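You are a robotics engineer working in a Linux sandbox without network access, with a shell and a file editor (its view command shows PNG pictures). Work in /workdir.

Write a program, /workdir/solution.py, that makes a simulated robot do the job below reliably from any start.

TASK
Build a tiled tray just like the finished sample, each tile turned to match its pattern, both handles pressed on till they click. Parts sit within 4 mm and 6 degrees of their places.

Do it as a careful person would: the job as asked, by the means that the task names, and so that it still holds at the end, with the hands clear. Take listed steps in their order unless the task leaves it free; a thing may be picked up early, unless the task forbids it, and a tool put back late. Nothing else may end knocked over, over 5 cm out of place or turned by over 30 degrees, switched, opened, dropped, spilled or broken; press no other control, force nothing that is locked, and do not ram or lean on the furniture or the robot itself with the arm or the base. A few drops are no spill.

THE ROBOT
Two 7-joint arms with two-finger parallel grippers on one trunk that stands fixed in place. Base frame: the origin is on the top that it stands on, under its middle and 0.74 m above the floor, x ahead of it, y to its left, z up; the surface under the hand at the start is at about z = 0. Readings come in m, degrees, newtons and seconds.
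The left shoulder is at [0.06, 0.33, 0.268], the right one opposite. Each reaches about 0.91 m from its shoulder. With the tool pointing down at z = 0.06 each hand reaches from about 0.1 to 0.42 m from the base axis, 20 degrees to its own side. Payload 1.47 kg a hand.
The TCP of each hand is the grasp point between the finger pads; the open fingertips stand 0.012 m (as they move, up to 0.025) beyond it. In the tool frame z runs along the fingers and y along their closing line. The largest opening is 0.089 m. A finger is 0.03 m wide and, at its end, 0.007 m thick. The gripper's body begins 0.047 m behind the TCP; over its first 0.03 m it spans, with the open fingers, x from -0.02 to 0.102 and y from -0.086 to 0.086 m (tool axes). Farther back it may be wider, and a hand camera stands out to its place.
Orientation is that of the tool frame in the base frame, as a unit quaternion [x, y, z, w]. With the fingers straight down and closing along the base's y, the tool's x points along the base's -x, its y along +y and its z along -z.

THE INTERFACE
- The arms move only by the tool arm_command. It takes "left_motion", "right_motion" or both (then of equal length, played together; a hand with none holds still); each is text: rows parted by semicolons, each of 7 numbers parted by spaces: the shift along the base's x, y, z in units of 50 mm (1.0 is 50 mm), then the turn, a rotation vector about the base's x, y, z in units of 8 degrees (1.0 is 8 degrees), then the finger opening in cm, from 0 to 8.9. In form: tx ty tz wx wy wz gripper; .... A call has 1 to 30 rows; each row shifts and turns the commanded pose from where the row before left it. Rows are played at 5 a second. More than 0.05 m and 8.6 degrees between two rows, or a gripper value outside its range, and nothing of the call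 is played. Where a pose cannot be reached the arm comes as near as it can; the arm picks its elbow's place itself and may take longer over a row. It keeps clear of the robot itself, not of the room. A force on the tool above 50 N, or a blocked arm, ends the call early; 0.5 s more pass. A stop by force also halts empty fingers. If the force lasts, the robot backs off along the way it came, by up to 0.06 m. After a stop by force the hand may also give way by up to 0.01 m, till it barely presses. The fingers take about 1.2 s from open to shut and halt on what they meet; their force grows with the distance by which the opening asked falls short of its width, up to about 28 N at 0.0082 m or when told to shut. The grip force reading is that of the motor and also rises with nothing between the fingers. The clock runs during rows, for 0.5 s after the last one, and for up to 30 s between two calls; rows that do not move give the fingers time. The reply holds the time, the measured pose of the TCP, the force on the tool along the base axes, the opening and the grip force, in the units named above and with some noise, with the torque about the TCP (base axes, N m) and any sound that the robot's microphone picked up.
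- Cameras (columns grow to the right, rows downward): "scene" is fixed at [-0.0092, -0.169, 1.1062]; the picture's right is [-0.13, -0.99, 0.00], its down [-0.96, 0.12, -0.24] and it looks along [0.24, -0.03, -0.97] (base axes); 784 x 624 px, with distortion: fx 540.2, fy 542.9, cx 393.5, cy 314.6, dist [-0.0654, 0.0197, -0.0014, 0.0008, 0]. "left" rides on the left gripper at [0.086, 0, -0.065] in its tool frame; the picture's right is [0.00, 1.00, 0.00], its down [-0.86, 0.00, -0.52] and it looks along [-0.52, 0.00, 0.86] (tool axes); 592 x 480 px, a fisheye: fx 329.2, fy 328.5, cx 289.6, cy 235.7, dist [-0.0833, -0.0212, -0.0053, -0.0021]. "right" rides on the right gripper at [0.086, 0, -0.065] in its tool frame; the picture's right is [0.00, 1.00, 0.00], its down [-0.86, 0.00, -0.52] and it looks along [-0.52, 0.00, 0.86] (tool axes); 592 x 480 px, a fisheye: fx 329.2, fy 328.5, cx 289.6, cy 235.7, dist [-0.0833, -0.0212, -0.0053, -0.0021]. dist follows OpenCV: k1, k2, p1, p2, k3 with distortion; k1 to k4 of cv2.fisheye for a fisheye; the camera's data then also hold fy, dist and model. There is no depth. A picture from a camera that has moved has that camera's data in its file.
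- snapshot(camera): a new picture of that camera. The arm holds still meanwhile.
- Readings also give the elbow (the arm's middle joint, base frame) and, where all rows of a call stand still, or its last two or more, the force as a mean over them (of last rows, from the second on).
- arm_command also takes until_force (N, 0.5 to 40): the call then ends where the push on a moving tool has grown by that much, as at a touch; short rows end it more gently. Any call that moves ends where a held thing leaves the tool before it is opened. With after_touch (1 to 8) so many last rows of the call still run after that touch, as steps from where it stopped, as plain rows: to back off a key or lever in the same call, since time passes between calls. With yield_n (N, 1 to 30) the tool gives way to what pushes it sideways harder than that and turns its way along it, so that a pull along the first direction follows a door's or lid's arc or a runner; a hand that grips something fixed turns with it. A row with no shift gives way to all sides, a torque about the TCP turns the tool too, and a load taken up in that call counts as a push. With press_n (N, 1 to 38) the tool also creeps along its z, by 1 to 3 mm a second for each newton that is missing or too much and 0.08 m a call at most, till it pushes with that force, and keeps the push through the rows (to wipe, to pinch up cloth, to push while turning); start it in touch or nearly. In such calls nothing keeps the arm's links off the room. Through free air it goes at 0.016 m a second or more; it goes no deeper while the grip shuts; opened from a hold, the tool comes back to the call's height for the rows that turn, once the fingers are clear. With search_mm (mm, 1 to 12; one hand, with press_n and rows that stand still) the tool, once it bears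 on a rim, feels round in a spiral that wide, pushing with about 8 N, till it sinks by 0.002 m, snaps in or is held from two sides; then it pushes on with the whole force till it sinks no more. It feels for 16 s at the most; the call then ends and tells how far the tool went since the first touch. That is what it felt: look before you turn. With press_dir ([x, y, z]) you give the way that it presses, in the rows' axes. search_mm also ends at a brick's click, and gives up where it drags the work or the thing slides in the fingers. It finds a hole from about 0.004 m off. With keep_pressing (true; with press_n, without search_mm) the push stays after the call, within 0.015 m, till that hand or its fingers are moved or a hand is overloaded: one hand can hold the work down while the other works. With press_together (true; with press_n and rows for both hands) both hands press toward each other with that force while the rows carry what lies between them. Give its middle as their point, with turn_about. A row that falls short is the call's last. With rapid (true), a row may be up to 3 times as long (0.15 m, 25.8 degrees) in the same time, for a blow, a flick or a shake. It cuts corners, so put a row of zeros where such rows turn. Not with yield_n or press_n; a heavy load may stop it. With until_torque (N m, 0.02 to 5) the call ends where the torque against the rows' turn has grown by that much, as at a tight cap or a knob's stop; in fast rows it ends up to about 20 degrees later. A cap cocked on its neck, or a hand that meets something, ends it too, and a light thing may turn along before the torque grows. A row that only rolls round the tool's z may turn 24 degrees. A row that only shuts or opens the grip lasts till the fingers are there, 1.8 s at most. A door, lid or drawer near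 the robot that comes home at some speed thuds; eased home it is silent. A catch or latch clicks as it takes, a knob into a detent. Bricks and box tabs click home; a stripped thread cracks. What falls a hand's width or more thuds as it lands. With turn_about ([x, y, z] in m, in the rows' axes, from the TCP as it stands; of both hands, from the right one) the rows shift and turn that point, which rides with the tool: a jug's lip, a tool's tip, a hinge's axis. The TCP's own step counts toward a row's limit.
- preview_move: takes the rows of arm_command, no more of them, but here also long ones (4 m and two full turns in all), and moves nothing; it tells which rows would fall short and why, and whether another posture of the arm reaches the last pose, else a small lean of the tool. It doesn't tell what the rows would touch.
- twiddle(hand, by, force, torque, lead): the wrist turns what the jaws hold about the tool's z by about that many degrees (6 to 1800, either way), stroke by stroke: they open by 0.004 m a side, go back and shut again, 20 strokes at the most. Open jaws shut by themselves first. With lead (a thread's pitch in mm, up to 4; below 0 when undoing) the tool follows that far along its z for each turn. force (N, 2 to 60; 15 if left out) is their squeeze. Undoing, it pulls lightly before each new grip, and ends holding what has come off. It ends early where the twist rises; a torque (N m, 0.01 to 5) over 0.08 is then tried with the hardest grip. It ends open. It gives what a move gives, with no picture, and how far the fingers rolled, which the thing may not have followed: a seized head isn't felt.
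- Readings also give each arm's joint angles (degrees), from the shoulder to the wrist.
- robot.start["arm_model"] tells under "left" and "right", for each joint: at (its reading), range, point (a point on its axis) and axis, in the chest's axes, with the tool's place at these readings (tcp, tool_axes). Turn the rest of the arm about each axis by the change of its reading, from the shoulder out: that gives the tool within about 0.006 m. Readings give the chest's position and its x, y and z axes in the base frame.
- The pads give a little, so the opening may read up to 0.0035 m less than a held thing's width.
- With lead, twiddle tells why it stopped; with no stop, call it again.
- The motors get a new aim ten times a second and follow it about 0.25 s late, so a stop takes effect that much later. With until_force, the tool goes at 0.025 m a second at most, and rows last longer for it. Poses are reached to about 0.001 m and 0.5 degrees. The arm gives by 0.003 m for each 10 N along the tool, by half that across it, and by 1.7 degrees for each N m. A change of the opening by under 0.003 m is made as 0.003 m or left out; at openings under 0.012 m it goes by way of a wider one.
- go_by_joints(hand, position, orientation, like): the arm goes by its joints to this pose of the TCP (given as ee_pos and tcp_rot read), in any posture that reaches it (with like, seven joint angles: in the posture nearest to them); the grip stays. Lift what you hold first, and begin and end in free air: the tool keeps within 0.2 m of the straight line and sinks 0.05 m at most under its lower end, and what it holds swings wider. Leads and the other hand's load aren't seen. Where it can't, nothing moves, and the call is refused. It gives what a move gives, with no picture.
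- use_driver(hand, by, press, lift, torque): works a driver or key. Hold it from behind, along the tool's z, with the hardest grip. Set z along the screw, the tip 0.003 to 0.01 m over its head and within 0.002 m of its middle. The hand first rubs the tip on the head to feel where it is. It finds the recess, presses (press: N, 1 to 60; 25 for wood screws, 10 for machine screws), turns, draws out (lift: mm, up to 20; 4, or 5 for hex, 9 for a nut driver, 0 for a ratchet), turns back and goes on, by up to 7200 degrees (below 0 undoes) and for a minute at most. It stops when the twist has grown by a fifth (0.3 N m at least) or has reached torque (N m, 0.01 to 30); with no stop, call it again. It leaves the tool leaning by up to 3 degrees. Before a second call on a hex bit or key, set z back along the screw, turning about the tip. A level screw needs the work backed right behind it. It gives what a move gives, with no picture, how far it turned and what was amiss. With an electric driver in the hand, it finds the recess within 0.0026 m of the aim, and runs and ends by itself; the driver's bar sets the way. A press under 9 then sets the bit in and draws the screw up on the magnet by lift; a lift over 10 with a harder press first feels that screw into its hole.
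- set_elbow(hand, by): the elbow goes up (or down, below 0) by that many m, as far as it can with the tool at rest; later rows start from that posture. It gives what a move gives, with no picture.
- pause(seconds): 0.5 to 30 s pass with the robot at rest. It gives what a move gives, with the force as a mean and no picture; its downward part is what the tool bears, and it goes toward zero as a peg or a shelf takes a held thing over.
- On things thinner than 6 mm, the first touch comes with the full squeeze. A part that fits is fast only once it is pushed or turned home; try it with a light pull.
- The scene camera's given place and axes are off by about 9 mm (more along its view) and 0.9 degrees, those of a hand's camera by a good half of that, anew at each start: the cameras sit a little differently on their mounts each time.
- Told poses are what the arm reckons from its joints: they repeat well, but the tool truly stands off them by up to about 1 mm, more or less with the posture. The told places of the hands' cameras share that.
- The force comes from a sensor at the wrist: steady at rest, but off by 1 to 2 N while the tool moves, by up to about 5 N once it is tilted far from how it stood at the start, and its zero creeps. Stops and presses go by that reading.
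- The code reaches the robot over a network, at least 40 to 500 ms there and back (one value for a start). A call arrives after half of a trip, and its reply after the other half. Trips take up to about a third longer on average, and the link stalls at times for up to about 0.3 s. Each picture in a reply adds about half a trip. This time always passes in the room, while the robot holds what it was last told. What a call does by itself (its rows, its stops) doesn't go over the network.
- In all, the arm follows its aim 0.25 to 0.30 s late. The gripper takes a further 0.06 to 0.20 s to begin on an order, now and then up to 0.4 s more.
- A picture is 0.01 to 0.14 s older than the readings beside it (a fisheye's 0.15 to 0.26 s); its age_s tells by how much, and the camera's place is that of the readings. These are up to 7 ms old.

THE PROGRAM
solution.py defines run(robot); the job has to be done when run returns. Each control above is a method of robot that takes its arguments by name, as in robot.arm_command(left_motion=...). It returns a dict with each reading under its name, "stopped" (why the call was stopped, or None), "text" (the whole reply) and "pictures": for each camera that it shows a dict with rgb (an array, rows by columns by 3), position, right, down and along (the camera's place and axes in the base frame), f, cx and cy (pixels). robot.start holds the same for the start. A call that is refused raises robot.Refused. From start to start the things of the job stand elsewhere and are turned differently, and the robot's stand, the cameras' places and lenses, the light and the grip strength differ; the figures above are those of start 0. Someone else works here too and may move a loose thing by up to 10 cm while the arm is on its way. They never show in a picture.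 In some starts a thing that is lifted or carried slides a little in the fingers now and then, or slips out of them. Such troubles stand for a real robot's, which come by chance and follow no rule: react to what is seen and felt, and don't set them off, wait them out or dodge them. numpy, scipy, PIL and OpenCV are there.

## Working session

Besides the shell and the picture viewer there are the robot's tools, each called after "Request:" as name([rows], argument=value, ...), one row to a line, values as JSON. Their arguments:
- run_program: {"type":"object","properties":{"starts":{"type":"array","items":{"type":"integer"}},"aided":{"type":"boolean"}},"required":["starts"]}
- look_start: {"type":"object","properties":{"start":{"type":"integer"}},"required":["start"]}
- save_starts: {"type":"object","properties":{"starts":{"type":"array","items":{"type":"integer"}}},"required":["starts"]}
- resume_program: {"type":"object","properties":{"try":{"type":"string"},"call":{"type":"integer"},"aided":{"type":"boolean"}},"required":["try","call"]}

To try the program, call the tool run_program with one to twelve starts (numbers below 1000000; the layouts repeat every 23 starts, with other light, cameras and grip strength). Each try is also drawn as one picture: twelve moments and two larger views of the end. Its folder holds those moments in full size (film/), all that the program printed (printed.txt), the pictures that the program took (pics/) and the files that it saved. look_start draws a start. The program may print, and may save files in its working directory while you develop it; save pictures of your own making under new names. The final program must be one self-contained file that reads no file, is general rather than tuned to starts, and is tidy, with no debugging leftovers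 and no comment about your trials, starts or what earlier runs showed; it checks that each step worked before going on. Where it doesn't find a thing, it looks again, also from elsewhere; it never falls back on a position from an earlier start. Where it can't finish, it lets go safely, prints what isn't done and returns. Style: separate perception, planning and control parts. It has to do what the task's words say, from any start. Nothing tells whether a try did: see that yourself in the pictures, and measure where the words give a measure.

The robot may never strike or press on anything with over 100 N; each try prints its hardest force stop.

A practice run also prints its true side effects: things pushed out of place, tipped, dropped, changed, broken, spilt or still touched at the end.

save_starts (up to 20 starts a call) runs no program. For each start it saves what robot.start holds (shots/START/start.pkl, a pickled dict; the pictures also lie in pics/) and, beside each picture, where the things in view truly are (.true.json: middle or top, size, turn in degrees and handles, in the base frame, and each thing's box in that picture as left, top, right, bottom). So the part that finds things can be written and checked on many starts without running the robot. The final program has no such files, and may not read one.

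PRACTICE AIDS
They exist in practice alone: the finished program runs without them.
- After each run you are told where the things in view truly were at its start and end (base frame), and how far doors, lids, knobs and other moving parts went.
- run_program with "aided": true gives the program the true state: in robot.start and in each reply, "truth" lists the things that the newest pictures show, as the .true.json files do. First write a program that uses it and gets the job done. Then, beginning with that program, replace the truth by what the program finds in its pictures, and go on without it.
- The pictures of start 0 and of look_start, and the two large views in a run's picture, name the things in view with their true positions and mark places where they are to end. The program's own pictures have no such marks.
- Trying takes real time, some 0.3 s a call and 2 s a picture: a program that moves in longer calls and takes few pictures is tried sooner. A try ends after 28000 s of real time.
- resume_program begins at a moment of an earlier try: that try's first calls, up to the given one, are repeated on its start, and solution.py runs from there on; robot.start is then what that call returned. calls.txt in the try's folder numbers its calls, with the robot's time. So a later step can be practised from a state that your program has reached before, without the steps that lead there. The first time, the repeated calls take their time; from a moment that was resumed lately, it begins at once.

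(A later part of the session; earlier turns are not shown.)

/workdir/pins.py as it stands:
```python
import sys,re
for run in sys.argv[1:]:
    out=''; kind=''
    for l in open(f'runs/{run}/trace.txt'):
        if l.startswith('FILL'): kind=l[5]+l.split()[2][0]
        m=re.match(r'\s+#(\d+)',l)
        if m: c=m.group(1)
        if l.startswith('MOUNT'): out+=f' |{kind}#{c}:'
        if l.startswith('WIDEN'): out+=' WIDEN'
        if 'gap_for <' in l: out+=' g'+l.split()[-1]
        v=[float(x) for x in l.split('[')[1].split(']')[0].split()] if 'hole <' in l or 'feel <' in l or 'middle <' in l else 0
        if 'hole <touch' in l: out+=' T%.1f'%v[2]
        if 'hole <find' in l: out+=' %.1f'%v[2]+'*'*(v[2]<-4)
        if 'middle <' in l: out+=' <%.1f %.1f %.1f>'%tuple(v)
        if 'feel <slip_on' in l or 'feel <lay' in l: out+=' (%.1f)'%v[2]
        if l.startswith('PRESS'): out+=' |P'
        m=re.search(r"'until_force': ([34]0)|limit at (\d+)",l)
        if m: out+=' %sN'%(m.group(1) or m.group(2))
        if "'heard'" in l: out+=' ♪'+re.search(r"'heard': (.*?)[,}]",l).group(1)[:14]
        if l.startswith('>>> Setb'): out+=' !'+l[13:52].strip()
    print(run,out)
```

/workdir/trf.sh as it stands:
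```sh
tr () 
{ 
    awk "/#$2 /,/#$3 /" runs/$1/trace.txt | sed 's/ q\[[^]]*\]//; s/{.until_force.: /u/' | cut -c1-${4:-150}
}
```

Request:
run_program(starts=[14,17,25,28,30,34,35,36,47,49,55,65])

```text
start 14: the program ran to its end; ended at 983 s after 592 calls; force stops 1, the hardest at 55 N; side effects: none; picture: runs/019_start14/film.png
truly, at the start (base frame, m): tray bottom middle [0.321, -0.205, 0.02], turned -7.0 degrees; corner tile middle [0.285, 0.048, 0.013], turned -87.0 degrees; border tile middle [0.2, 0.048, 0.013], turned -4.0 degrees; border tile middle [0.457, 0.05, 0.013], turned 177.0 degrees; corner tile middle [0.455, 0.135, 0.013], turned -2.0 degrees; border tile middle [0.37, 0.135, 0.013], turned -91.0 degrees; flower tile middle [0.285, -0.039, 0.013], turned 0.0 degrees; flower tile middle [0.37, 0.048, 0.013], turned 3.0 degrees; border tile middle [0.2, 0.135, 0.013], turned -92.0 degrees; corner tile middle [0.285, 0.135, 0.013], turned 1.0 degrees; border tile middle [0.2, -0.039, 0.013], turned 93.0 degrees; border tile middle [0.448, -0.035, 0.013], turned -179.0 degrees; corner tile middle [0.37, -0.043, 0.013], turned 7.0 degrees; long rail middle [0.294, -0.348, 0.01], turned 6.0 degrees; short rail middle [0.17, -0.51, 0.01], turned -152.0 degrees; long rail middle [0.271, -0.412, 0.01], turned 7.0 degrees
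truly, at the end (base frame, m): tray bottom middle [0.346, -0.231, 0.02], turned -77.0 degrees; corner tile middle [0.279, -0.169, 0.013], turned 13.0 degrees; border tile middle [0.329, -0.156, 0.013], turned 13.0 degrees; border tile middle [0.402, -0.245, 0.013], turned -78.0 degrees; corner tile middle [0.38, -0.147, 0.013], turned -78.0 degrees; border tile middle [0.363, -0.303, 0.013], turned -167.0 degrees; flower tile middle [0.351, -0.254, 0.013], turned 103.0 degrees; flower tile middle [0.34, -0.205, 0.013], turned -77.0 degrees; border tile middle [0.391, -0.196, 0.013], turned -78.0 degrees; corner tile middle [0.413, -0.293, 0.013], turned -168.0 degrees; border tile middle [0.301, -0.267, 0.013], turned 103.0 degrees; border tile middle [0.29, -0.218, 0.013], turned 103.0 degrees; corner tile middle [0.312, -0.316, 0.013], turned 103.0 degrees; long rail middle [0.429, -0.213, 0.018], turned -77.0 degrees; short rail middle [0.369, -0.338, 0.018], turned -167.0 degrees; long rail middle [0.263, -0.25, 0.018], turned -77.0 degrees
#592 The tray is finished.
#592 cpu 100 pics 98

start 17: the program ran to its end; ended at 1698 s after 820 calls; force stops 0; side effects: none; picture: runs/019_start17/film.png
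truly, at the start (base frame, m): tray bottom middle [0.31, -0.201, 0.02], turned 172.0 degrees; corner tile middle [0.285, 0.05, 0.013], turned -85.0 degrees; border tile middle [0.203, 0.044, 0.013], turned -8.0 degrees; border tile middle [0.459, 0.048, 0.013], turned -178.0 degrees; corner tile middle [0.455, 0.135, 0.013], turned -2.0 degrees; border tile middle [0.364, 0.134, 0.013], turned -89.0 degrees; flower tile middle [0.285, -0.039, 0.013], turned 0.0 degrees; flower tile middle [0.366, 0.047, 0.013], turned 4.0 degrees; border tile middle [0.2, 0.135, 0.013], turned -93.0 degrees; corner tile middle [0.284, 0.134, 0.013], turned 4.0 degrees; border tile middle [0.2, -0.039, 0.013], turned 93.0 degrees; border tile middle [0.455, -0.039, 0.013], turned -177.0 degrees; corner tile middle [0.37, -0.039, 0.013], turned 3.0 degrees; long rail middle [0.379, -0.356, 0.01], turned -4.0 degrees; short rail middle [0.265, -0.551, 0.01], turned -19.0 degrees; long rail middle [0.21, -0.442, 0.01], turned -23.0 degrees
truly, at the end (base frame, m): tray bottom middle [0.348, -0.237, 0.02], turned 101.0 degrees; corner tile middle [0.284, -0.173, 0.013], turned 10.0 degrees; border tile middle [0.394, -0.203, 0.013], turned -80.0 degrees; border tile middle [0.403, -0.252, 0.013], turned -80.0 degrees; corner tile middle [0.385, -0.154, 0.013], turned -80.0 degrees; border tile middle [0.334, -0.163, 0.013], turned 10.0 degrees; flower tile middle [0.352, -0.262, 0.013], turned 100.0 degrees; flower tile middle [0.343, -0.212, 0.013], turned -80.0 degrees; border tile middle [0.362, -0.311, 0.013], turned -170.0 degrees; corner tile middle [0.413, -0.301, 0.013], turned -170.0 degrees; border tile middle [0.302, -0.272, 0.013], turned 101.0 degrees; border tile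 middle [0.293, -0.223, 0.013], turned 100.0 degrees; corner tile middle [0.311, -0.321, 0.013], turned 101.0 degrees; long rail middle [0.265, -0.253, 0.018], turned 101.0 degrees; short rail middle [0.328, -0.13, 0.018], turned 11.0 degrees; long rail middle [0.431, -0.222, 0.018], turned -79.0 degrees
#437 Setback: no clear way for the right arm
#553 Setback: the handle does not find its pin
#616 Setback: the fingers met something on their way down
#648 Setback: a handle is not in the right hand
#738 Setback: the handle does not go down on its pins
#820 The tray is finished.
#820 cpu 200 pics 156

start 25: the program ran to its end; ended at 2397 s after 778 calls; force stops 0; side effects: none; picture: runs/019_start25/film.png
truly, at the start (base frame, m): tray bottom middle [0.355, -0.062, 0.02], turned -162.0 degrees; corner tile middle [0.285, 0.248, 0.013], turned -87.0 degrees; border tile middle [0.2, 0.248, 0.013], turned -4.0 degrees; border tile middle [0.464, 0.243, 0.013], turned 177.0 degrees; corner tile middle [0.459, 0.333, 0.013], turned -5.0 degrees; border tile middle [0.37, 0.335, 0.013], turned -91.0 degrees; flower tile middle [0.285, 0.161, 0.013], turned 0.0 degrees; flower tile middle [0.37, 0.248, 0.013], turned 3.0 degrees; border tile middle [0.203, 0.342, 0.013], turned -94.0 degrees; corner tile middle [0.285, 0.335, 0.013], turned 1.0 degrees; border tile middle [0.197, 0.164, 0.013], turned 97.0 degrees; border tile middle [0.454, 0.16, 0.013], turned -171.0 degrees; corner tile middle [0.37, 0.161, 0.013], turned 3.0 degrees; long rail middle [0.334, -0.242, 0.01], turned -2.0 degrees; short rail middle [0.317, -0.328, 0.01], turned -2.0 degrees; long rail middle [0.365, -0.288, 0.01], turned 1.0 degrees
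truly, at the end (base frame, m): 
#125 Setback: a corner tile is not in the left hand
#171 Setback: a corner tile is not in the left hand
#235 Setback: could not find: corner tile
#295 Setback: could not find: corner tile
#356 Setback: could not find: handle, corner tile
#416 Setback: could not find: handle, corner tile
#476 Setback: could not find: corner tile
#536 Setback: could not find: corner tile
#596 Setback: could not find: corner tile
#656 Setback: could not find: corner tile
#716 Setback: could not find: corner tile
#776 Setback: could not find: corner tile
#778 Not done: a corner tile is not mounted
Not done: a border tile is not mounted
Not done: a border tile is not mounted
Not done: a corner tile is not mounted
Not done: a corner tile is not mounted
Not done: a border tile is not mounted
Not done: a border tile is not mounted
Not done: a corner tile is not mounted
Not done: a border tile is not mounted
Not done: a flower tile is not mounted
Not done: a flower tile is not mounted
Not done: a border tile is not mounted
Not done: a short rail is not mounted
Not done: a short rail is not mounted
Not done: a handle is not mounted
Not done: a handle is not mounted
#778 cpu 2297 pics 347

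start 28: the program ran to its end; ended at 1673 s after 912 calls; force stops 1, the hardest at 124 N; side effects: none; picture: runs/019_start28/film.png
truly, at the start (base frame, m): tray bottom middle [0.351, -0.254, 0.02], turned 4.0 degrees; corner tile middle [0.285, 0.048, 0.013], turned -87.0 degrees; border tile middle [0.2, 0.048, 0.013], turned -4.0 degrees; border tile middle [0.463, 0.047, 0.013], turned -179.0 degrees; corner tile middle [0.455, 0.135, 0.013], turned -2.0 degrees; border tile middle [0.37, 0.135, 0.013], turned -91.0 degrees; flower tile middle [0.285, -0.039, 0.013], turned 0.0 degrees; flower tile middle [0.37, 0.042, 0.013], turned 4.0 degrees; border tile middle [0.208, 0.133, 0.013], turned -92.0 degrees; corner tile middle [0.289, 0.134, 0.013], turned 3.0 degrees; border tile middle [0.198, -0.033, 0.013], turned 97.0 degrees; border tile middle [0.462, -0.04, 0.013], turned 179.0 degrees; corner tile middle [0.37, -0.039, 0.013], turned 3.0 degrees; long rail middle [0.271, -0.423, 0.01], turned 5.0 degrees; short rail middle [0.46, -0.506, 0.01], turned -174.0 degrees; long rail middle [0.139, -0.502, 0.01], turned 3.0 degrees
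truly, at the end (base frame, m): tray bottom middle [0.37, -0.344, 0.02], turned 83.0 degrees; corner tile middle [0.311, -0.412, 0.013], turned 83.0 degrees; border tile middle [0.379, -0.269, 0.013], turned -7.0 degrees; border tile middle [0.419, -0.374, 0.013], turned -97.0 degrees; corner tile middle [0.431, -0.274, 0.013], turned -97.0 degrees; border tile middle [0.361, -0.418, 0.013], turned 173.0 degrees; flower tile middle [0.368, -0.369, 0.013], turned 83.0 degrees; flower tile middle [0.374, -0.319, 0.013], turned -97.0 degrees; border tile middle [0.425, -0.324, 0.013], turned -97.0 degrees; corner tile middle [0.413, -0.423, 0.013], turned 173.0 degrees; border tile middle [0.317, -0.363, 0.013], turned 83.0 degrees; border tile middle [0.322, -0.313, 0.013], turned 83.0 degrees; corner tile middle [0.329, -0.263, 0.013], turned -7.0 degrees; long rail middle [0.286, -0.334, 0.018], turned -97.0 degrees; short rail middle [0.384, -0.235, 0.018], turned -7.0 degrees; long rail middle [0.455, -0.355, 0.018], turned -97.0 degrees
#131 Setback: the right arm was stopped on its way: stopped (right hand): the force on the tool passed its limit at 124 N (the readings are from after the stop); the commanded pose is now the measured one
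#271 Setback: a border tile is not in the right hand
#317 Setback: a corner tile is not in the right hand
#456 Setback: a short rail is not in the right hand
#551 Setback: a short rail is not in the right hand
#629 Setback: the short rail does not find its pin
#769 Setback: the handle does not find its pin
#912 The tray is finished.
#912 cpu 260 pics 185

start 30: the program ran to its end; ended at 1189 s after 658 calls; force stops 0; side effects: none; picture: runs/019_start30/film.png
truly, at the start (base frame, m): tray bottom middle [0.278, 0.057, 0.02], turned -142.0 degrees; corner tile middle [0.283, 0.352, 0.013], turned -88.0 degrees; border tile middle [0.2, 0.348, 0.013], turned -4.0 degrees; border tile middle [0.455, 0.348, 0.013], turned -180.0 degrees; corner tile middle [0.455, 0.435, 0.013], turned -2.0 degrees; border tile middle [0.369, 0.437, 0.013], turned -88.0 degrees; flower tile middle [0.285, 0.261, 0.013], turned 0.0 degrees; flower tile middle [0.37, 0.348, 0.013], turned 3.0 degrees; border tile middle [0.203, 0.431, 0.013], turned -92.0 degrees; corner tile middle [0.285, 0.435, 0.013], turned 1.0 degrees; border tile middle [0.195, 0.268, 0.013], turned 85.0 degrees; border tile middle [0.45, 0.267, 0.013], turned -178.0 degrees; corner tile middle [0.365, 0.261, 0.013], turned -1.0 degrees; long rail middle [0.32, -0.121, 0.01], turned -5.0 degrees; short rail middle [0.217, -0.229, 0.01], turned 168.0 degrees; long rail middle [0.274, -0.173, 0.01], turned -179.0 degrees
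truly, at the end (base frame, m): tray bottom middle [0.327, 0.079, 0.02], turned -141.0 degrees; corner tile middle [0.419, 0.086, 0.013], turned -141.0 degrees; border tile middle [0.269, 0.033, 0.013], turned 129.0 degrees; border tile middle [0.315, 0.135, 0.013], turned 38.0 degrees; corner tile middle [0.237, 0.072, 0.013], turned 38.0 degrees; border tile middle [0.341, 0.024, 0.013], turned -141.0 degrees; flower tile middle [0.347, 0.095, 0.013], turned -141.0 degrees; flower tile middle [0.308, 0.065, 0.013], turned 39.0 degrees; border tile middle [0.38, 0.055, 0.013], turned -141.0 degrees; corner tile middle [0.301, -0.007, 0.013], turned 129.0 degrees; border tile middle [0.386, 0.126, 0.013], turned -51.0 degrees; border tile middle [0.275, 0.104, 0.013], turned 38.0 degrees; corner tile middle [0.354, 0.166, 0.013], turned -52.0 degrees; long rail middle [0.274, 0.145, 0.018], turned 39.0 degrees; short rail middle [0.241, 0.011, 0.018], turned 129.0 degrees; long rail middle [0.38, 0.013, 0.018], turned -141.0 degrees
#132 Setback: a corner tile is not in the left hand
#198 Setback: a border tile is not in the left hand
#658 The tray is finished.
#658 cpu 179 pics 130

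start 34: the program ran to its end; ended at 1324 s after 692 calls; force stops 0; side effects: none; picture: runs/019_start34/film.png
truly, at the start (base frame, m): tray bottom middle [0.376, 0.045, 0.02], turned -17.0 degrees; corner tile middle [0.285, 0.348, 0.013], turned -87.0 degrees; border tile middle [0.197, 0.346, 0.013], turned -12.0 degrees; border tile middle [0.463, 0.346, 0.013], turned 178.0 degrees; corner tile middle [0.451, 0.44, 0.013], turned -5.0 degrees; border tile middle [0.366, 0.438, 0.013], turned -85.0 degrees; flower tile middle [0.285, 0.261, 0.013], turned 0.0 degrees; flower tile middle [0.37, 0.348, 0.013], turned 3.0 degrees; border tile middle [0.2, 0.435, 0.013], turned -93.0 degrees; corner tile middle [0.285, 0.435, 0.013], turned 1.0 degrees; border tile middle [0.193, 0.261, 0.013], turned 95.0 degrees; border tile middle [0.446, 0.261, 0.013], turned -179.0 degrees; corner tile middle [0.37, 0.261, 0.013], turned 3.0 degrees; long rail middle [0.328, -0.117, 0.01], turned 2.0 degrees; short rail middle [0.363, -0.247, 0.01], turned 3.0 degrees; long rail middle [0.349, -0.182, 0.01], turned 0.0 degrees
truly, at the end (base frame, m): tray bottom middle [0.311, 0.066, 0.02], turned 10.0 degrees; corner tile middle [0.228, 0.104, 0.013], turned 9.0 degrees; border tile middle [0.385, 0.08, 0.013], turned -81.0 degrees; border tile middle [0.326, 0.121, 0.013], turned 9.0 degrees; corner tile middle [0.376, 0.129, 0.013], turned -81.0 degrees; border tile middle [0.294, 0.011, 0.013], turned -171.0 degrees; flower tile middle [0.286, 0.063, 0.013], turned 9.0 degrees; flower tile middle [0.335, 0.071, 0.013], turned -171.0 degrees; border tile middle [0.277, 0.112, 0.013], turned 9.0 degrees; corner tile middle [0.245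, 0.002, 0.013], turned 99.0 degrees; border tile middle [0.237, 0.054, 0.013], turned 99.0 degrees; border tile middle [0.343, 0.019, 0.013], turned -171.0 degrees; corner tile middle [0.393, 0.028, 0.013], turned -171.0 degrees; long rail middle [0.325, -0.018, 0.018], turned 10.0 degrees; short rail middle [0.202, 0.047, 0.018], turned 100.0 degrees; long rail middle [0.296, 0.149, 0.018], turned 10.0 degrees
#90 Setback: the long rail does not find its pin
#337 Setback: the tray is no longer where it was
#692 The tray is finished.
#692 cpu 215 pics 137

start 35: the program ran to its end; ended at 1023 s after 550 calls; force stops 0; side effects: none; picture: runs/019_start35/film.png
truly, at the start (base frame, m): tray bottom middle [0.297, -0.049, 0.02], turned -141.0 degrees; corner tile middle [0.285, 0.248, 0.013], turned -87.0 degrees; border tile middle [0.2, 0.248, 0.013], turned -4.0 degrees; border tile middle [0.455, 0.248, 0.013], turned -180.0 degrees; corner tile middle [0.457, 0.336, 0.013], turned -1.0 degrees; border tile middle [0.37, 0.335, 0.013], turned -91.0 degrees; flower tile middle [0.285, 0.161, 0.013], turned 0.0 degrees; flower tile middle [0.37, 0.248, 0.013], turned 3.0 degrees; border tile middle [0.205, 0.34, 0.013], turned -93.0 degrees; corner tile middle [0.288, 0.341, 0.013], turned 0.0 degrees; border tile middle [0.199, 0.159, 0.013], turned 89.0 degrees; border tile middle [0.455, 0.161, 0.013], turned -177.0 degrees; corner tile middle [0.371, 0.16, 0.013], turned 6.0 degrees; long rail middle [0.318, -0.224, 0.01], turned 0.0 degrees; short rail middle [0.303, -0.36, 0.01], turned 1.0 degrees; long rail middle [0.326, -0.289, 0.01], turned -177.0 degrees
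truly, at the end (base frame, m): tray bottom middle [0.306, -0.052, 0.02], turned -133.0 degrees; corner tile middle [0.321, 0.039, 0.013], turned -43.0 degrees; border tile middle [0.257, -0.106, 0.013], turned 137.0 degrees; border tile middle [0.252, -0.034, 0.013], turned 47.0 degrees; corner tile middle [0.294, -0.141, 0.013], turned 137.0 degrees; border tile middle [0.328, -0.105, 0.013], turned -133.0 degrees; flower tile middle [0.325, -0.033, 0.013], turned -133.0 degrees; flower tile middle [0.291, -0.069, 0.013], turned 47.0 degrees; border tile middle [0.359, 0.004, 0.013], turned -43.0 degrees; corner tile middle [0.396, -0.031, 0.013], turned -133.0 degrees; border tile middle [0.362, -0.068, 0.013], turned -133.0 degrees; border tile middle [0.286, 0.003, 0.013], turned 47.0 degrees; corner tile middle [0.219, -0.071, 0.013], turned 47.0 degrees; long rail middle [0.369, -0.109, 0.018], turned -133.0 degrees; short rail middle [0.232, -0.133, 0.018], turned 137.0 degrees; long rail middle [0.244, 0.006, 0.018], turned -133.0 degrees
#550 The tray is finished.
#550 cpu 114 pics 102

start 36: the program ran to its end; ended at 1510 s after 682 calls; force stops 0; side effects: none; picture: runs/019_start36/film.png
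truly, at the start (base frame, m): tray bottom middle [0.297, -0.243, 0.02], turned 157.0 degrees; corner tile middle [0.285, 0.048, 0.013], turned -87.0 degrees; border tile middle [0.203, 0.052, 0.013], turned -9.0 degrees; border tile middle [0.455, 0.048, 0.013], turned -180.0 degrees; corner tile middle [0.455, 0.135, 0.013], turned -2.0 degrees; border tile middle [0.366, 0.132, 0.013], turned -91.0 degrees; flower tile middle [0.285, -0.039, 0.013], turned 0.0 degrees; flower tile middle [0.369, 0.044, 0.013], turned 5.0 degrees; border tile middle [0.201, 0.139, 0.013], turned -97.0 degrees; corner tile middle [0.285, 0.135, 0.013], turned 1.0 degrees; border tile middle [0.199, -0.038, 0.013], turned 91.0 degrees; border tile middle [0.455, -0.039, 0.013], turned -177.0 degrees; corner tile middle [0.37, -0.039, 0.013], turned 3.0 degrees; long rail middle [0.172, -0.436, 0.01], turned -166.0 degrees; short rail middle [0.3, -0.509, 0.01], turned 175.0 degrees; long rail middle [0.296, -0.67, 0.01], turned -179.0 degrees
truly, at the end (base frame, m): tray bottom middle [0.343, -0.231, 0.02], turned 104.0 degrees; corner tile middle [0.311, -0.316, 0.013], turned 104.0 degrees; border tile middle [0.287, -0.219, 0.013], turned 104.0 degrees; border tile middle [0.387, -0.193, 0.013], turned -76.0 degrees; corner tile middle [0.374, -0.145, 0.013], turned -76.0 degrees; border tile middle [0.362, -0.303, 0.013], turned -166.0 degrees; flower tile middle [0.35, -0.255, 0.013], turned 104.0 degrees; flower tile middle [0.338, -0.206, 0.013], turned -76.0 degrees; border tile middle [0.324, -0.158, 0.013], turned 14.0 degrees; corner tile middle [0.411, -0.29, 0.013], turned -166.0 degrees; border tile middle [0.299, -0.268, 0.013], turned 104.0 degrees; border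 tile middle [0.399, -0.242, 0.013], turned -76.0 degrees; corner tile middle [0.274, -0.171, 0.013], turned 14.0 degrees; long rail middle [0.26, -0.251, 0.018], turned -76.0 degrees; short rail middle [0.316, -0.124, 0.018], turned -166.0 degrees; long rail middle [0.425, -0.21, 0.018], turned -76.0 degrees
#125 Setback: the long rail does not find its pin
#160 Setback: a long rail is not in the right hand
#590 Setback: a handle is not in the right hand
#682 The tray is finished.
#682 cpu 177 pics 127

start 47: the program ran to its end; ended at 1781 s after 1016 calls; force stops 0; side effects: none; picture: runs/019_start47/film.png
truly, at the start (base frame, m): tray bottom middle [0.355, -0.088, 0.02], turned -154.0 degrees; corner tile middle [0.285, 0.248, 0.013], turned -87.0 degrees; border tile middle [0.201, 0.243, 0.013], turned 1.0 degrees; border tile middle [0.455, 0.252, 0.013], turned 178.0 degrees; corner tile middle [0.45, 0.333, 0.013], turned -1.0 degrees; border tile middle [0.37, 0.335, 0.013], turned -91.0 degrees; flower tile middle [0.285, 0.161, 0.013], turned 0.0 degrees; flower tile middle [0.366, 0.254, 0.013], turned 3.0 degrees; border tile middle [0.203, 0.34, 0.013], turned -90.0 degrees; corner tile middle [0.291, 0.335, 0.013], turned -1.0 degrees; border tile middle [0.201, 0.16, 0.013], turned 103.0 degrees; border tile middle [0.455, 0.161, 0.013], turned -177.0 degrees; corner tile middle [0.363, 0.157, 0.013], turned -3.0 degrees; long rail middle [0.357, -0.344, 0.01], turned -1.0 degrees; short rail middle [0.217, -0.427, 0.01], turned 1.0 degrees; long rail middle [0.261, -0.266, 0.01], turned 0.0 degrees
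truly, at the end (base frame, m): tray bottom middle [0.317, -0.072, 0.02], turned -136.0 degrees; corner tile middle [0.335, 0.017, 0.013], turned -46.0 degrees; border tile middle [0.265, -0.124, 0.013], turned 134.0 degrees; border tile middle [0.336, -0.125, 0.013], turned -136.0 degrees; corner tile middle [0.3, -0.16, 0.013], turned 134.0 degrees; border tile middle [0.298, -0.018, 0.013], turned 44.0 degrees; flower tile middle [0.335, -0.053, 0.013], turned -136.0 degrees; flower tile middle [0.3, -0.089, 0.013], turned 44.0 degrees; border tile middle [0.371, -0.018, 0.013], turned -46.0 degrees; corner tile middle [0.408, -0.056, 0.013], turned -136.0 degrees; border tile middle [0.372, -0.091, 0.013], turned -136.0 degrees; border tile middle [0.262, -0.052, 0.013], turned 44.0 degrees; corner tile middle [0.226, -0.087, 0.013], turned 44.0 degrees; long rail middle [0.258, -0.011, 0.018], turned 44.0 degrees; short rail middle [0.238, -0.148, 0.018], turned -46.0 degrees; long rail middle [0.376, -0.133, 0.018], turned -136.0 degrees
#165 Setback: a border tile is not in the left hand
#321 Setback: a flower tile is not in the left hand
#448 Setback: a short rail is not in the right hand
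#595 Setback: a handle is not in the right hand
#744 Setback: the handle does not go down on its pins
#847 Setback: the handle does not find its pin
#933 Setback: the handle does not find its pin
#1016 The tray is finished.
#1016 cpu 275 pics 195

start 49: the program ran to its end; ended at 995 s after 560 calls; force stops 0; side effects: none; picture: runs/019_start49/film.png
truly, at the start (base frame, m): tray bottom middle [0.248, -0.037, 0.02], turned -101.0 degrees; corner tile middle [0.285, 0.248, 0.013], turned -87.0 degrees; border tile middle [0.195, 0.25, 0.013], turned 3.0 degrees; border tile middle [0.459, 0.252, 0.013], turned -177.0 degrees; corner tile middle [0.457, 0.329, 0.013], turned 0.0 degrees; border tile middle [0.37, 0.335, 0.013], turned -91.0 degrees; flower tile middle [0.286, 0.165, 0.013], turned 3.0 degrees; flower tile middle [0.37, 0.248, 0.013], turned 3.0 degrees; border tile middle [0.2, 0.331, 0.013], turned -85.0 degrees; corner tile middle [0.285, 0.335, 0.013], turned 1.0 degrees; border tile middle [0.194, 0.156, 0.013], turned 96.0 degrees; border tile middle [0.455, 0.161, 0.013], turned -177.0 degrees; corner tile middle [0.37, 0.161, 0.013], turned 3.0 degrees; long rail middle [0.286, -0.215, 0.01], turned -5.0 degrees; short rail middle [0.275, -0.326, 0.01], turned 1.0 degrees; long rail middle [0.345, -0.275, 0.01], turned -8.0 degrees
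truly, at the end (base frame, m): tray bottom middle [0.297, -0.021, 0.02], turned -101.0 degrees; corner tile middle [0.334, -0.104, 0.013], turned 169.0 degrees; border tile middle [0.284, -0.094, 0.013], turned 169.0 degrees; border tile middle [0.353, -0.006, 0.013], turned -101.0 degrees; corner tile middle [0.233, -0.086, 0.013], turned 79.0 degrees; border tile middle [0.344, -0.055, 0.013], turned -101.0 degrees; flower tile middle [0.303, 0.005, 0.013], turned -101.0 degrees; flower tile middle [0.293, -0.044, 0.013], turned 79.0 degrees; border tile middle [0.311, 0.054, 0.013], turned -11.0 degrees; corner tile middle [0.362, 0.043, 0.013], turned -101.0 degrees; border tile middle [0.242, -0.036, 0.013], turned 79.0 degrees; border tile middle [0.251, 0.013, 0.013], turned 79.0 degrees; corner tile middle [0.261, 0.062, 0.013], turned -11.0 degrees; long rail middle [0.214, -0.006, 0.018], turned 79.0 degrees; short rail middle [0.318, 0.086, 0.018], turned 169.0 degrees; long rail middle [0.381, -0.037, 0.018], turned 79.0 degrees
#560 The tray is finished.
#560 cpu 113 pics 106

start 55: the program ran to its end; ended at 1306 s after 718 calls; force stops 0; side effects: none; picture: runs/019_start55/film.png
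truly, at the start (base frame, m): tray bottom middle [0.32, -0.028, 0.02], turned -108.0 degrees; corner tile middle [0.285, 0.248, 0.013], turned -87.0 degrees; border tile middle [0.2, 0.243, 0.013], turned -8.0 degrees; border tile middle [0.461, 0.247, 0.013], turned -172.0 degrees; corner tile middle [0.455, 0.328, 0.013], turned -1.0 degrees; border tile middle [0.37, 0.335, 0.013], turned -91.0 degrees; flower tile middle [0.285, 0.162, 0.013], turned 2.0 degrees; flower tile middle [0.37, 0.248, 0.013], turned 3.0 degrees; border tile middle [0.198, 0.337, 0.013], turned -94.0 degrees; corner tile middle [0.287, 0.337, 0.013], turned 0.0 degrees; border tile middle [0.205, 0.16, 0.013], turned 88.0 degrees; border tile middle [0.452, 0.163, 0.013], turned -178.0 degrees; corner tile middle [0.37, 0.161, 0.013], turned 3.0 degrees; long rail middle [0.327, -0.211, 0.01], turned -3.0 degrees; short rail middle [0.51, -0.324, 0.01], turned -171.0 degrees; long rail middle [0.363, -0.266, 0.01], turned 177.0 degrees
truly, at the end (base frame, m): tray bottom middle [0.318, -0.028, 0.02], turned -108.0 degrees; corner tile middle [0.245, -0.083, 0.013], turned 72.0 degrees; border tile middle [0.294, -0.099, 0.013], turned 162.0 degrees; border tile middle [0.359, -0.067, 0.013], turned -108.0 degrees; corner tile middle [0.342, -0.114, 0.013], turned 162.0 degrees; border tile middle [0.277, 0.012, 0.013], turned 72.0 degrees; flower tile middle [0.325, -0.004, 0.013], turned -108.0 degrees; flower tile middle [0.31, -0.051, 0.013], turned 72.0 degrees; border tile middle [0.341, 0.044, 0.013], turned -18.0 degrees; corner tile middle [0.39, 0.028, 0.013], turned -108.0 degrees; border tile middle [0.374, -0.02, 0.013], turned -108.0 degrees; border tile middle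 [0.261, -0.035, 0.013], turned 72.0 degrees; corner tile middle [0.292, 0.059, 0.013], turned -18.0 degrees; long rail middle [0.237, -0.001, 0.018], turned -108.0 degrees; short rail middle [0.352, 0.076, 0.018], turned 162.0 degrees; long rail middle [0.398, -0.054, 0.018], turned -108.0 degrees
#211 Setback: a border tile is not in the left hand
#292 Setback: a corner tile is not in the left hand
#354 Setback: a flower tile is not in the left hand
#634 Setback: the handle finds no pin under it
#718 The tray is finished.
#718 cpu 217 pics 149

start 65: the program ran to its end; ended at 3134 s after 1214 calls; force stops 0; side effects: ts leaf3 was pushed out of place; picture: runs/019_start65/film.png
truly, at the start (base frame, m): tray bottom middle [0.295, -0.083, 0.02], turned 79.0 degrees; corner tile middle [0.285, 0.248, 0.013], turned -87.0 degrees; border tile middle [0.2, 0.248, 0.013], turned -4.0 degrees; border tile middle [0.464, 0.244, 0.013], turned -175.0 degrees; corner tile middle [0.455, 0.335, 0.013], turned -2.0 degrees; border tile middle [0.37, 0.335, 0.013], turned -91.0 degrees; flower tile middle [0.286, 0.158, 0.013], turned 2.0 degrees; flower tile middle [0.37, 0.248, 0.013], turned 3.0 degrees; border tile middle [0.205, 0.338, 0.013], turned -99.0 degrees; corner tile middle [0.285, 0.335, 0.013], turned 1.0 degrees; border tile middle [0.202, 0.158, 0.013], turned 88.0 degrees; border tile middle [0.455, 0.161, 0.013], turned -177.0 degrees; corner tile middle [0.37, 0.161, 0.013], turned 3.0 degrees; long rail middle [0.113, 0.013, 0.01], turned 86.0 degrees; short rail middle [0.23, -0.282, 0.01], turned 0.0 degrees; long rail middle [0.484, -0.167, 0.01], turned 99.0 degrees
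truly, at the end (base frame, m): tray bottom middle [0.297, -0.008, 0.02], turned 75.0 degrees; corner tile middle [0.268, 0.076, 0.013], turned -15.0 degrees; border tile middle [0.278, -0.082, 0.013], turned 165.0 degrees; border tile middle [0.255, 0.027, 0.013], turned 75.0 degrees; corner tile middle [0.328, -0.094, 0.013], turned 165.0 degrees; border tile middle [0.341, -0.045, 0.013], turned -105.0 degrees; flower tile middle [0.305, 0.014, 0.013], turned -105.0 degrees; flower tile middle [0.292, -0.034, 0.013], turned 75.0 degrees; border tile middle [0.317, 0.063, 0.013], turned -15.0 degrees; corner tile middle [0.367, 0.052, 0.013], turned -105.0 degrees; border tile middle [0.354, 0.003, 0.013], turned -105.0 degrees; border tile middle [0.242, -0.021, 0.013], turned 75.0 degrees; corner tile middle [0.23, -0.069, 0.013], turned 75.0 degrees; long rail middle [0.379, -0.03, 0.018], turned -105.0 degrees; short rail middle [0.269, -0.114, 0.018], turned -15.0 degrees; long rail middle [0.216, 0.014, 0.018], turned 75.0 degrees
#495 Setback: the fingers met something on their way to the other hand
#564 Setback: could not find: handle
#624 Setback: could not find: handle
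#684 Setback: could not find: handle
#784 Setback: the handle does not find its pin
#852 Setback: could not find: handle
#912 Setback: could not find: handle
#972 Setback: could not find: handle
#1032 Setback: could not find: handle
#1092 Setback: could not find: handle
#1152 Setback: could not find: handle
#1212 Setback: could not find: handle
#1214 Not done: a handle is not mounted
Not done: a handle is not mounted
#1214 cpu 2120 pics 405
```

```bash
cd /workdir; . trf.sh; awk '/#112 /,/#140 /' runs/019_start28/trace.txt | cut -c1-200 | grep -v "^          "; grep -B30 "#112 " runs/019_start28/trace.txt | cut -c1-160 | tail -12
```

```text
   #112 t242 arm r p[ 436.5 -420.5   41. ] q[  1   6 -14 146   2  28  89] F[0.8, -0.1, -0.5] w16.0/25 {'until_force': 2.5}  
       feel <slip_on_pins [-0.52  0.15  0.33] [-0.31  0.05 -0.02]
   #113 t244 arm r p[ 436.5 -420.5   40.9] q[  1   6 -14 146   2  28  89] F[0.3, 0.1, 0.1] w22.0/0   
   #114 t245 arm r p[ 436.3 -420.5   96. ] q[  1  -3 -14 145  -2  38  92] F[0.3, 0.1, -0.5] w22.0/0   
   #115 t246 arm r p[ 415.2 -377.    95.3] q[  3  -8 -10 150  -3  38 100] F[0.5, -0.1, -0.1] w22.0/0   
   #116 snap 26
       fit_outlines <fit_tray m0.98 moved [-0.68  0.24 -0.4 ] 0.04
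       fit_part <part_in m0.94 moved [0.12 0.4  0.05] [ 0.02 -0.01  0.05]
SHIFT_ASIDE 
PICK right short rail [ 459.76 -505.      9.98] y5.70 t0.0 cost 0.4 tilt 0 roll 0 along -1 open 28
   #117 t248 arm r p[ 415.2 -377.2   95.4] q[  3  -8 -10 150  -3  38 100] F[0.6, 0.1, -0.1] w28.1/0   
   #118 t250 go_ r p[ 459.5 -505.2   86.7] q[-18   7  -6 135   1  39 150] F[-0.1, 0.2, -0.3] w28.1/0 offlike 1  
   #119 snap 27
       fit_loose <pick m1.00 short rail [ 459.67 -505.26    9.99] y5.84 t0.0 moved [-0.09 -0.26  0.02]
   #120 t252 arm r p[ 458.9 -504.7   53.3] q[-18  11  -6 136   2  33 149] F[0.2, -0.1, -0.2] w28.1/0   
   #121 t254 arm r p[ 459.3 -506.3   32.2] q[-18  15  -6 136   3  30 148] F[0.2, 0.2, 0.0] w28.1/0 {'until_force': 3}  
       feel <come_down [ 0.14 -0.99  0.52] [ 0.11  0.14 -0.11]
   #122 t255 arm r p[ 459.4 -506.4   32.1] q[-18  15  -6 136   3  30 148] F[0.2, 0.2, 0.0] w16.0/25   
   #123 t256 arm r p[ 459.1 -505.4   87.2] q[-17   7  -7 135   1  39 150] F[0.2, 0.2, -0.4] w16.0/24   
   #124 snap 28
       fit_part <measure_held m1.00 moved [-0.47  0.04 -0.8 ] [ 0.3  -0.09 -0.08]
       fit_part <measure_held m1.00 moved [-0.41 -0.02 -0.11] [0.03 0.48 0.01]
SET_DOWN 
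   #125 t259 go_ r p[ 579.4 -630.8   87. ] q[-32  34   2  94   0  52  90] F[0.0, 0.2, -0.4] w16.0/25 offlike 1  
   #126 t260 arm r p[ 579.  -630.6   57.8] q[-31  36   1  95   0  49  90] F[0.1, 0.0, -0.3] w16.0/24   
   #127 t262 arm r p[ 579.2 -631.2   31.9] q[-31  39   1  95   0  46  90] F[-0.2, 0.6, 2.1] w16.0/25 {'until_force': 5}  
       feel <set_down [ 0.13 -0.29  0.8 ] [-0.07  0.17 -0.16]
   #128 t264 arm r p[ 579.2 -630.9   30.9] q[-31  39   1  95   0  46  90] F[0.2, -0.1, 0.1] w23.9/0   
   #129 t265 arm r p[ 579.1 -630.6   87.7] q[-30  34   0  94   0  52  90] F[0.4, 0.1, -0.2] w23.9/0   
FILL corner tile [-75.75  51.2 ] cpu 60
PICK right corner tile [369.39 -39.44  17.3 ] y93.44 t0.1 cost 1.4 tilt 0 roll 0 along 0 open 62
   #130 t267 arm r p[ 579.3 -630.6   87.3] q[-30  34   0  94   0  52  90] F[0.5, 0.1, -0.1] w61.9/0   
   #131 t269 go_ r p[ 565.7 -371.   250.6] q[-12   6   8 106  -1  67 105] F[-0.7, -2.2, -1.9] w64.8/0 offlike 11 stopped (right hand): the force on the tool passed its limit at 124 N (the readings are
>>> Setback: the right arm was stopped on its way: stopped (right hand): the force on the tool passed its limit at 124 N (the readings are from after the stop); the commanded pose is now the measured 
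RECOVER 
   #132 t270 arm r p[ 566.  -370.7  251.2] q[-12   6   8 106  -1  67 105] F[0.4, 0.0, -0.2] w88.7/0   
   #133 t272 go_ r p[ 366.7 -331.1  141.4] q[ -1 -26   1 157   0  49 120] F[0.4, -0.1, 0.0] w88.7/0 offlike 2  
   #134 snap 29
   #135 t275 go_ r p[ 349.6 -339.2  141.2] q[  1 -30  -3 160  -2  50  30] F[0.6, 0.1, 0.0] w88.7/0 offlike 1  
   #136 snap 30
   #137 t278 go_ r p[238.7  21.6 254.3] q[ 53 -27   9 142   5  49   0] F[0.3, -1.0, 0.4] w88.7/0 offlike 1  
   #138 snap 31
   #139 t280 go_ r p[367.6  26.1 255. ] q[ 58 -11 -10 129   2  47 -12] F[0.4, -0.8, 0.4] w88.7/0 offlike 3  
   #140 snap 32
   #105 t227 arm r p[ 436.8 -420.    77.7] q[  0   0 -14 145   4  35  87] F[0.3, -0.2, -0.5] w16.0/25   
   #106 t230 arm r p[ 436.9 -420.1   73.2] q[  0   1 -14 145   4  34  87] F[0.2, 0.1, 0.6] w16.0/25 {'until_force': np.float64(2.0)} stopped in row 8 (right han
       hole <dip 0 [-1.23 -0.39 -0.34]
   #107 t231 arm r p[ 436.8 -421.6   76.9] q[  0   0 -14 145   4  35  87] F[0.6, -0.1, -0.6] w16.0/25   
   #108 t234 arm r p[ 436.8 -421.7   67.4] q[  0   2 -14 145   5  33  86] F[0.6, 0.0, -0.3] w16.0/25 {'until_force': np.float64(2.0)}  
       hole <dip 0 [ 0.29 -0.21 -6.28]
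   #109 t235 arm r p[ 436.7 -421.7   68.4] q[  0   2 -14 145   5  33  86] F[0.4, -0.1, -0.4] w16.0/25   
   #110 t238 arm r p[ 437.1 -421.    64.9] q[  1   2 -14 145   2  33  90] F[1.0, -0.2, 0.0] w16.0/25 {'until_force': np.float64(2.0)}  
       hole <dip 1 [ 0.64 -0.79 -5.67]
       middle <slip_on_pins [ 0.57 -0.22 -0.57]
   #111 t238 arm r p[ 437.1 -421.    64.9] q[  1   2 -14 145   2  33  90] F[1.4, -0.3, -0.5] w16.0/25   
   #112 t242 arm r p[ 436.5 -420.5   41. ] q[  1   6 -14 146   2  28  89] F[0.8, -0.1, -0.5] w16.0/25 {'until_force': 2.5}  
```

```bash
cd /workdir; timeout 200 python pins.py 019_start14 019_start17 019_start25 019_start28 019_start30 019_start34 019_start35 019_start36 019_start47 019_start49 019_start55 019_start65 | sed 's/ |[cbf]t#[0-9]*: *\(([-0-9.]*) *\)*//g; s/ g5[0-9.]*//g' | cut -c1-1500
```

```text
019_start14  |lr#40: T1.3 T0.4 <0.2 -0.7 0.1> (0.3) |lr#110: T0.4 T0.4 <0.0 -0.3 -0.3> (-0.1)|bt#158: (0.8)|ct#190: (0.1)|bt#222: (0.3)|ct#254: (0.3)g52.6g52.8g52.2|sr#356: T-0.7 T-1.0 <-1.1 0.7 1.0> (1.0) |sr#424: T0.2 T-0.6 <-1.8 -0.4 -0.3> (0.2) |h[#489: T2.2 T-3.0 <-1.8 0.5 0.7> (1.3) |h[#539: T0.9 T-1.9 <-1.3 -0.4 -0.7> (1.6) |P 30N ♪'snap' |P 30N 40N 55N ♪'snap'
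019_start17  |lr#40: T1.1 T0.5 <-0.8 0.1 0.1> (-0.1) |lr#80: T0.2 T-0.3 <-0.2 -0.0 0.8> (0.1)|bt#125: (0.6)|ct#157: (0.6)|bt#189: (0.5)|ct#221: (0.5) WIDENg52.4g52.9g52.3|sr#330: T-0.8 T4.3 <-0.8 -0.1 -0.1> (0.8) |sr#383: T0.3 T-0.2 <-1.6 0.5 0.7> (5.2) (0.3) !no clear way for the right arm |h[#501: T4.2 T-4.9 !the handle does not find its pin |h[#588: T3.7 T-3.6 <-1.2 0.2 0.5> (1.4) !the fingers met something on their way ♪'thud' !a handle is not in the right hand |h[#693: T0.4 T4.5 <-0.8 0.1 1.0> (3.8) (4.1) (5.4) (4.6) (3.8) (4.0) (4.0) (3.7) (4.0) (3.9) !the handle does not go down on its pins |h[#772: T1.0 T0.2 <-1.4 0.1 0.1> (1.5) |P 30N 40N ♪'snap' |P 30N 40N ♪'snap'
019_start25  |lr#41: T0.3 T0.3 <-0.6 -0.2 -0.8> (0.5) |lr#81: T0.7 T1.4 <-0.3 -0.1 -0.1> (-0.0)!a corner tile is not in the left hand!a corner tile is not in the left hand !could not find: corner tile !could not find: corner tile !could not find: handle, corner tile !could not find: handle, corner tile !could not find: corner tile !could not find: corner tile !could not find: corner tile !could not find: corner tile !could not find: corner tile !could not find: corner tile
019_start28  |lr#41: T0.6 T2.3 <0.8 -0.1 -0.1> (0.1) |lr#89: T1.4 T-1.6 <0.6 -0.2 -0.6> (0.3) 124N 124N !the right arm was stopped on its way: s|bt#176: (0.7)|ct#220: (0.1)|bt#253: (0.9)!a border tile is not in the right hand|ct#316: !a corner tile is not in the right handg52.0g52.4g53.6g52.8!a short rail is not in the right hand |sr#490: T-0.1 T-0.8 <-0.9 0.3 0.4> (13.5) (10.8) (0.0) !a short rail is not in the right hand |sr#583: T-0.6 T-0.3 !the short rail does not find its pin |sr#665: T0.9 T-0.5 <-0.7 -0.1 0.1> (9.9) (9.9) (9.7) (0.0) |h[#721: T3.3 T-8.3 !the handle does not find its pin |h[#803: T3.7 T-3.8 <-2.4 -0.0 -0.0> (1.6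) |h[#852: T6.8 T-0.9 <-1.3 -0.7 0.3> (1.2) |P 30N ♪'snap' |P 30N 40N ♪'snap'
019_start30  |lr#41: T0.5 T0.8 <-0.4 0.0 -0.2> (0.3) |lr#72: T0.5 T1.9 <-0.5 0.0 -0.2> (5.0) (3.7) (3.2) !a corner tile is not in the left hand|bt#181: (1.1)!a border tile is not in the left hand|ct#261: (0.5)|bt#293: (0.4)|ct#325: (-0.3)g53.0g52.6g53.5|sr#442: T-1.0 T0.2 <-0.8 0.0 0.2> (9.2) (0.6) |sr#498: T-0.3 T-0.8 <-0.8 -0.8 -1.1> (1.1) |h[#549: T1.7 T-4.4 <-1.3 0.4 0.8> (1.5) |h[#594: T-0.3 T-0.3 <-1.3 -0.0 0.3> (1.3) |P 30N 40N 40N ♪'snap' 40N |P 30N 40N ♪'snap'
019_start34  |lr#42: T1.1 T1.0 !the long rail does not find its pin |lr#146: T0.8 T0.7 <-0.6 0.6 0.5> (0.1) |lr#194: T0.6 T0.1 <-0.3 0.1 0.2> (0.2)|bt#255: (0.7)|ct#287: (0.3)|bt#319: (0.3)!the tray is no longer where it was|ct#391: (0.1)g53.5g52.5g52.8|sr#493: T-1.6 T4.4 <-0.5 0.0 0.2> (0.3) |sr#557: T0.4 T0.0 <-0.6 -0.6 -0.7> (-0.1) |h[#605: T0.6 T1.5 <-1.0 0.1 0.3> (1.6) |h[#651: T2.9 T-0.3 <-1.6 -0.1 0.0> (1.5) |P 30N ♪'snap' |P 30N ♪'snap'
019_start35  |lr#41: T-0.3 T-0.5 <-0.8 0.3 0.3> (0.2) |lr#80: T1.3 T11.1 <-0.9 -0.1 -0.3> (-0.2)|bt#140: (0.2)|ct#172: (0.7)|bt#204: (-0.2)|ct#236: (0.5)g52.9g52.8g51.8|sr#353: T-0.8 T-1.5 <-0.6 -0.5 -0.6> (14.1) (0.5) |sr#410: T-0.9 T-1.1 <-0.9 0.2 0.2> (0.4) |h[#458: T2.8 T-3.8 <-1.2 0.1 0.5> (1.2) |h[#506: T1.1 T-2.5 <-1.4 -0.5 -0.3> (1.0) |P 30N ♪'snap' |P 30N ♪'snap'
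019_start36  |lr#40: T0.7 T1.1 <-0.6 -0.1 -0.1> (0.7) |lr#80: T0.3 T-0.7 !the long rail does not find its pin |lr#159: !a long rail is not in the right hand |lr#190: T0.5 T0.1 <-0.5 0.1 0.3> (1.1)|bt#233: (0.3)|ct#265: (-0.0)|bt#297: (-0.1)|ct#329: (0.1)g52.8g52.1g52.2|sr#430: T-0.8 T-2.0 <-0.6 0.0 -0.2> (0.2) |sr#483: T0.4 T-0.7 <-0.8 -1.2 -0.2> (3.3) |h[#559: T2.3 T-1.0 <-2.5 -0.2 -0.5> (1.4) !a handle is not in the right hand |h[#637: T0.1 T1.7 <-1.3 -0.1 -0.4> (1.6) |P 30N 40N ♪'snap' |P 30N ♪'snap'
019_start47  |lr#41: T1.5 T-4.3 <-0.3 -0.1 0.1> (0.2) |lr#81: T2.2 T-5.0 <-0.6 1.2 1.5> (0.4)|bt#146: (0.5)!a border tile is not in the left hand|ct#214: (-0.2)|bt#247: (0.4)g52.6g53.6g50.2 WIDEN!a flower tile is not in the left handg53.3!a short rail is not in the right hand |sr#499: T3.3 T-3.8 <-0.6 -0.1 -0.1> (13.6) (0.9) |sr#555: T-1.9 T-3.2 <-2.1 -0.1 0.0> (0.3) !a handle is not in the right hand |h[#645: T4.4 T-6.5 <-2.1 -0.8 -0.8> (1.4) |h[#702: T4.3 T-8.0 <-1.5 -1.2 -0.9> (4.5) (4.6) (4.8) (4.6) (4.6) (4.8) (4.7) (4.7) (4.8) (5.5) !the handle does not go down on its pins |h[#778: T1.7 T-4.8 !the handle does not find its pin |h[#881: T3.5 T5.7 !the handle does not find its pin |h[#967: T2.4 T2.6 <-1.6 1.0 0.8> (1.4) |P 30N ♪'snap' |P 30N ♪'snap'
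019_start49  |lr#41: T0.5 T0.3 <-0.5 0.3 0.5> (-0.2) |lr#80: T0.9 T0.6 <-0.1 -0.1 -0.1> (0.9)|bt#153: (0.8)|ct#186: (0.1)|bt#218: (0.5)|ct#250: (0.4)g53.2g52.6g52.0|sr#367: T0.3 T-0.2 <-0.4 -0.2 -0.3> (8.5) (0.4) |sr#433: T0.1 T-2.3 <-0.5 0.0 0.1> (-0.1) |h[#461: T1.0 T-0.8 <-1.2 0.1 -0.2> (1.3) |h[#514: T2.2 T-2.2 <-1.4 0.3 0.1> (1.5) |P 30N ♪'snap' |P 30N ♪'snap'
019_start55  |lr#41: T1.1 T1.4 <-0.5 0.0 -0.1> (0.0) |lr#69: T0.1 T-0.4 <-0.7 -0.1 -0.3> (0.6)|bt#145: (0.4)|ct#177: (-0.0)|bt#210: !a border tile is not in the left hand|bt#275: (0.9)!a corner tile is not in the left handg52.6g53.3 !a flower tile is not in the left handg52.9g52.9|sr#473: T-0.5 T-0.8 <-0.6 -0.2 0.1> (0.2) |sr#527: T-0.8 T1.3 <0.0 -1.3 -0.2> (0.9) |h[#575: T0.8 T-2.4 <-1.2 0.4 0.8> (1.5) |h[#622: T1.9 !the handle finds no pin under it |h[#668: T1.0 T-0.5 <-1.0 0.0 0.7> (1.4) |P 30N ♪'snap' |P 30N ♪'snap'
019_start65  |lr#39: T0.7 T0.1 <-0.6 0.1 0.1> (0.0) |lr#78: T0.8 T-0.5 <0.9 0.2 0.3> (0.2)|bt#154: (0.8)|ct#186: (0.0)|bt#221: (0.3)|ct#253: (0.2)g52.5g52.7g52.5|sr#360: T0.5 T-0.5 <-0.3 -0.0 -0.2> (0.3) |sr#423: T0.1 T-0.4 <-0.5 -1.4 -1.5> (-0.5) !the fingers met something on their way ♪'thud' !could not find: handle !could not find: handle !could not find: handle |h[#732: T1.8 T-1.1 !the handle does not find its pin !could not find: handle !could not find: handle !could not find: handle !could not find: handle !could not find: handle !could not find: handle !could not find: handle
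```

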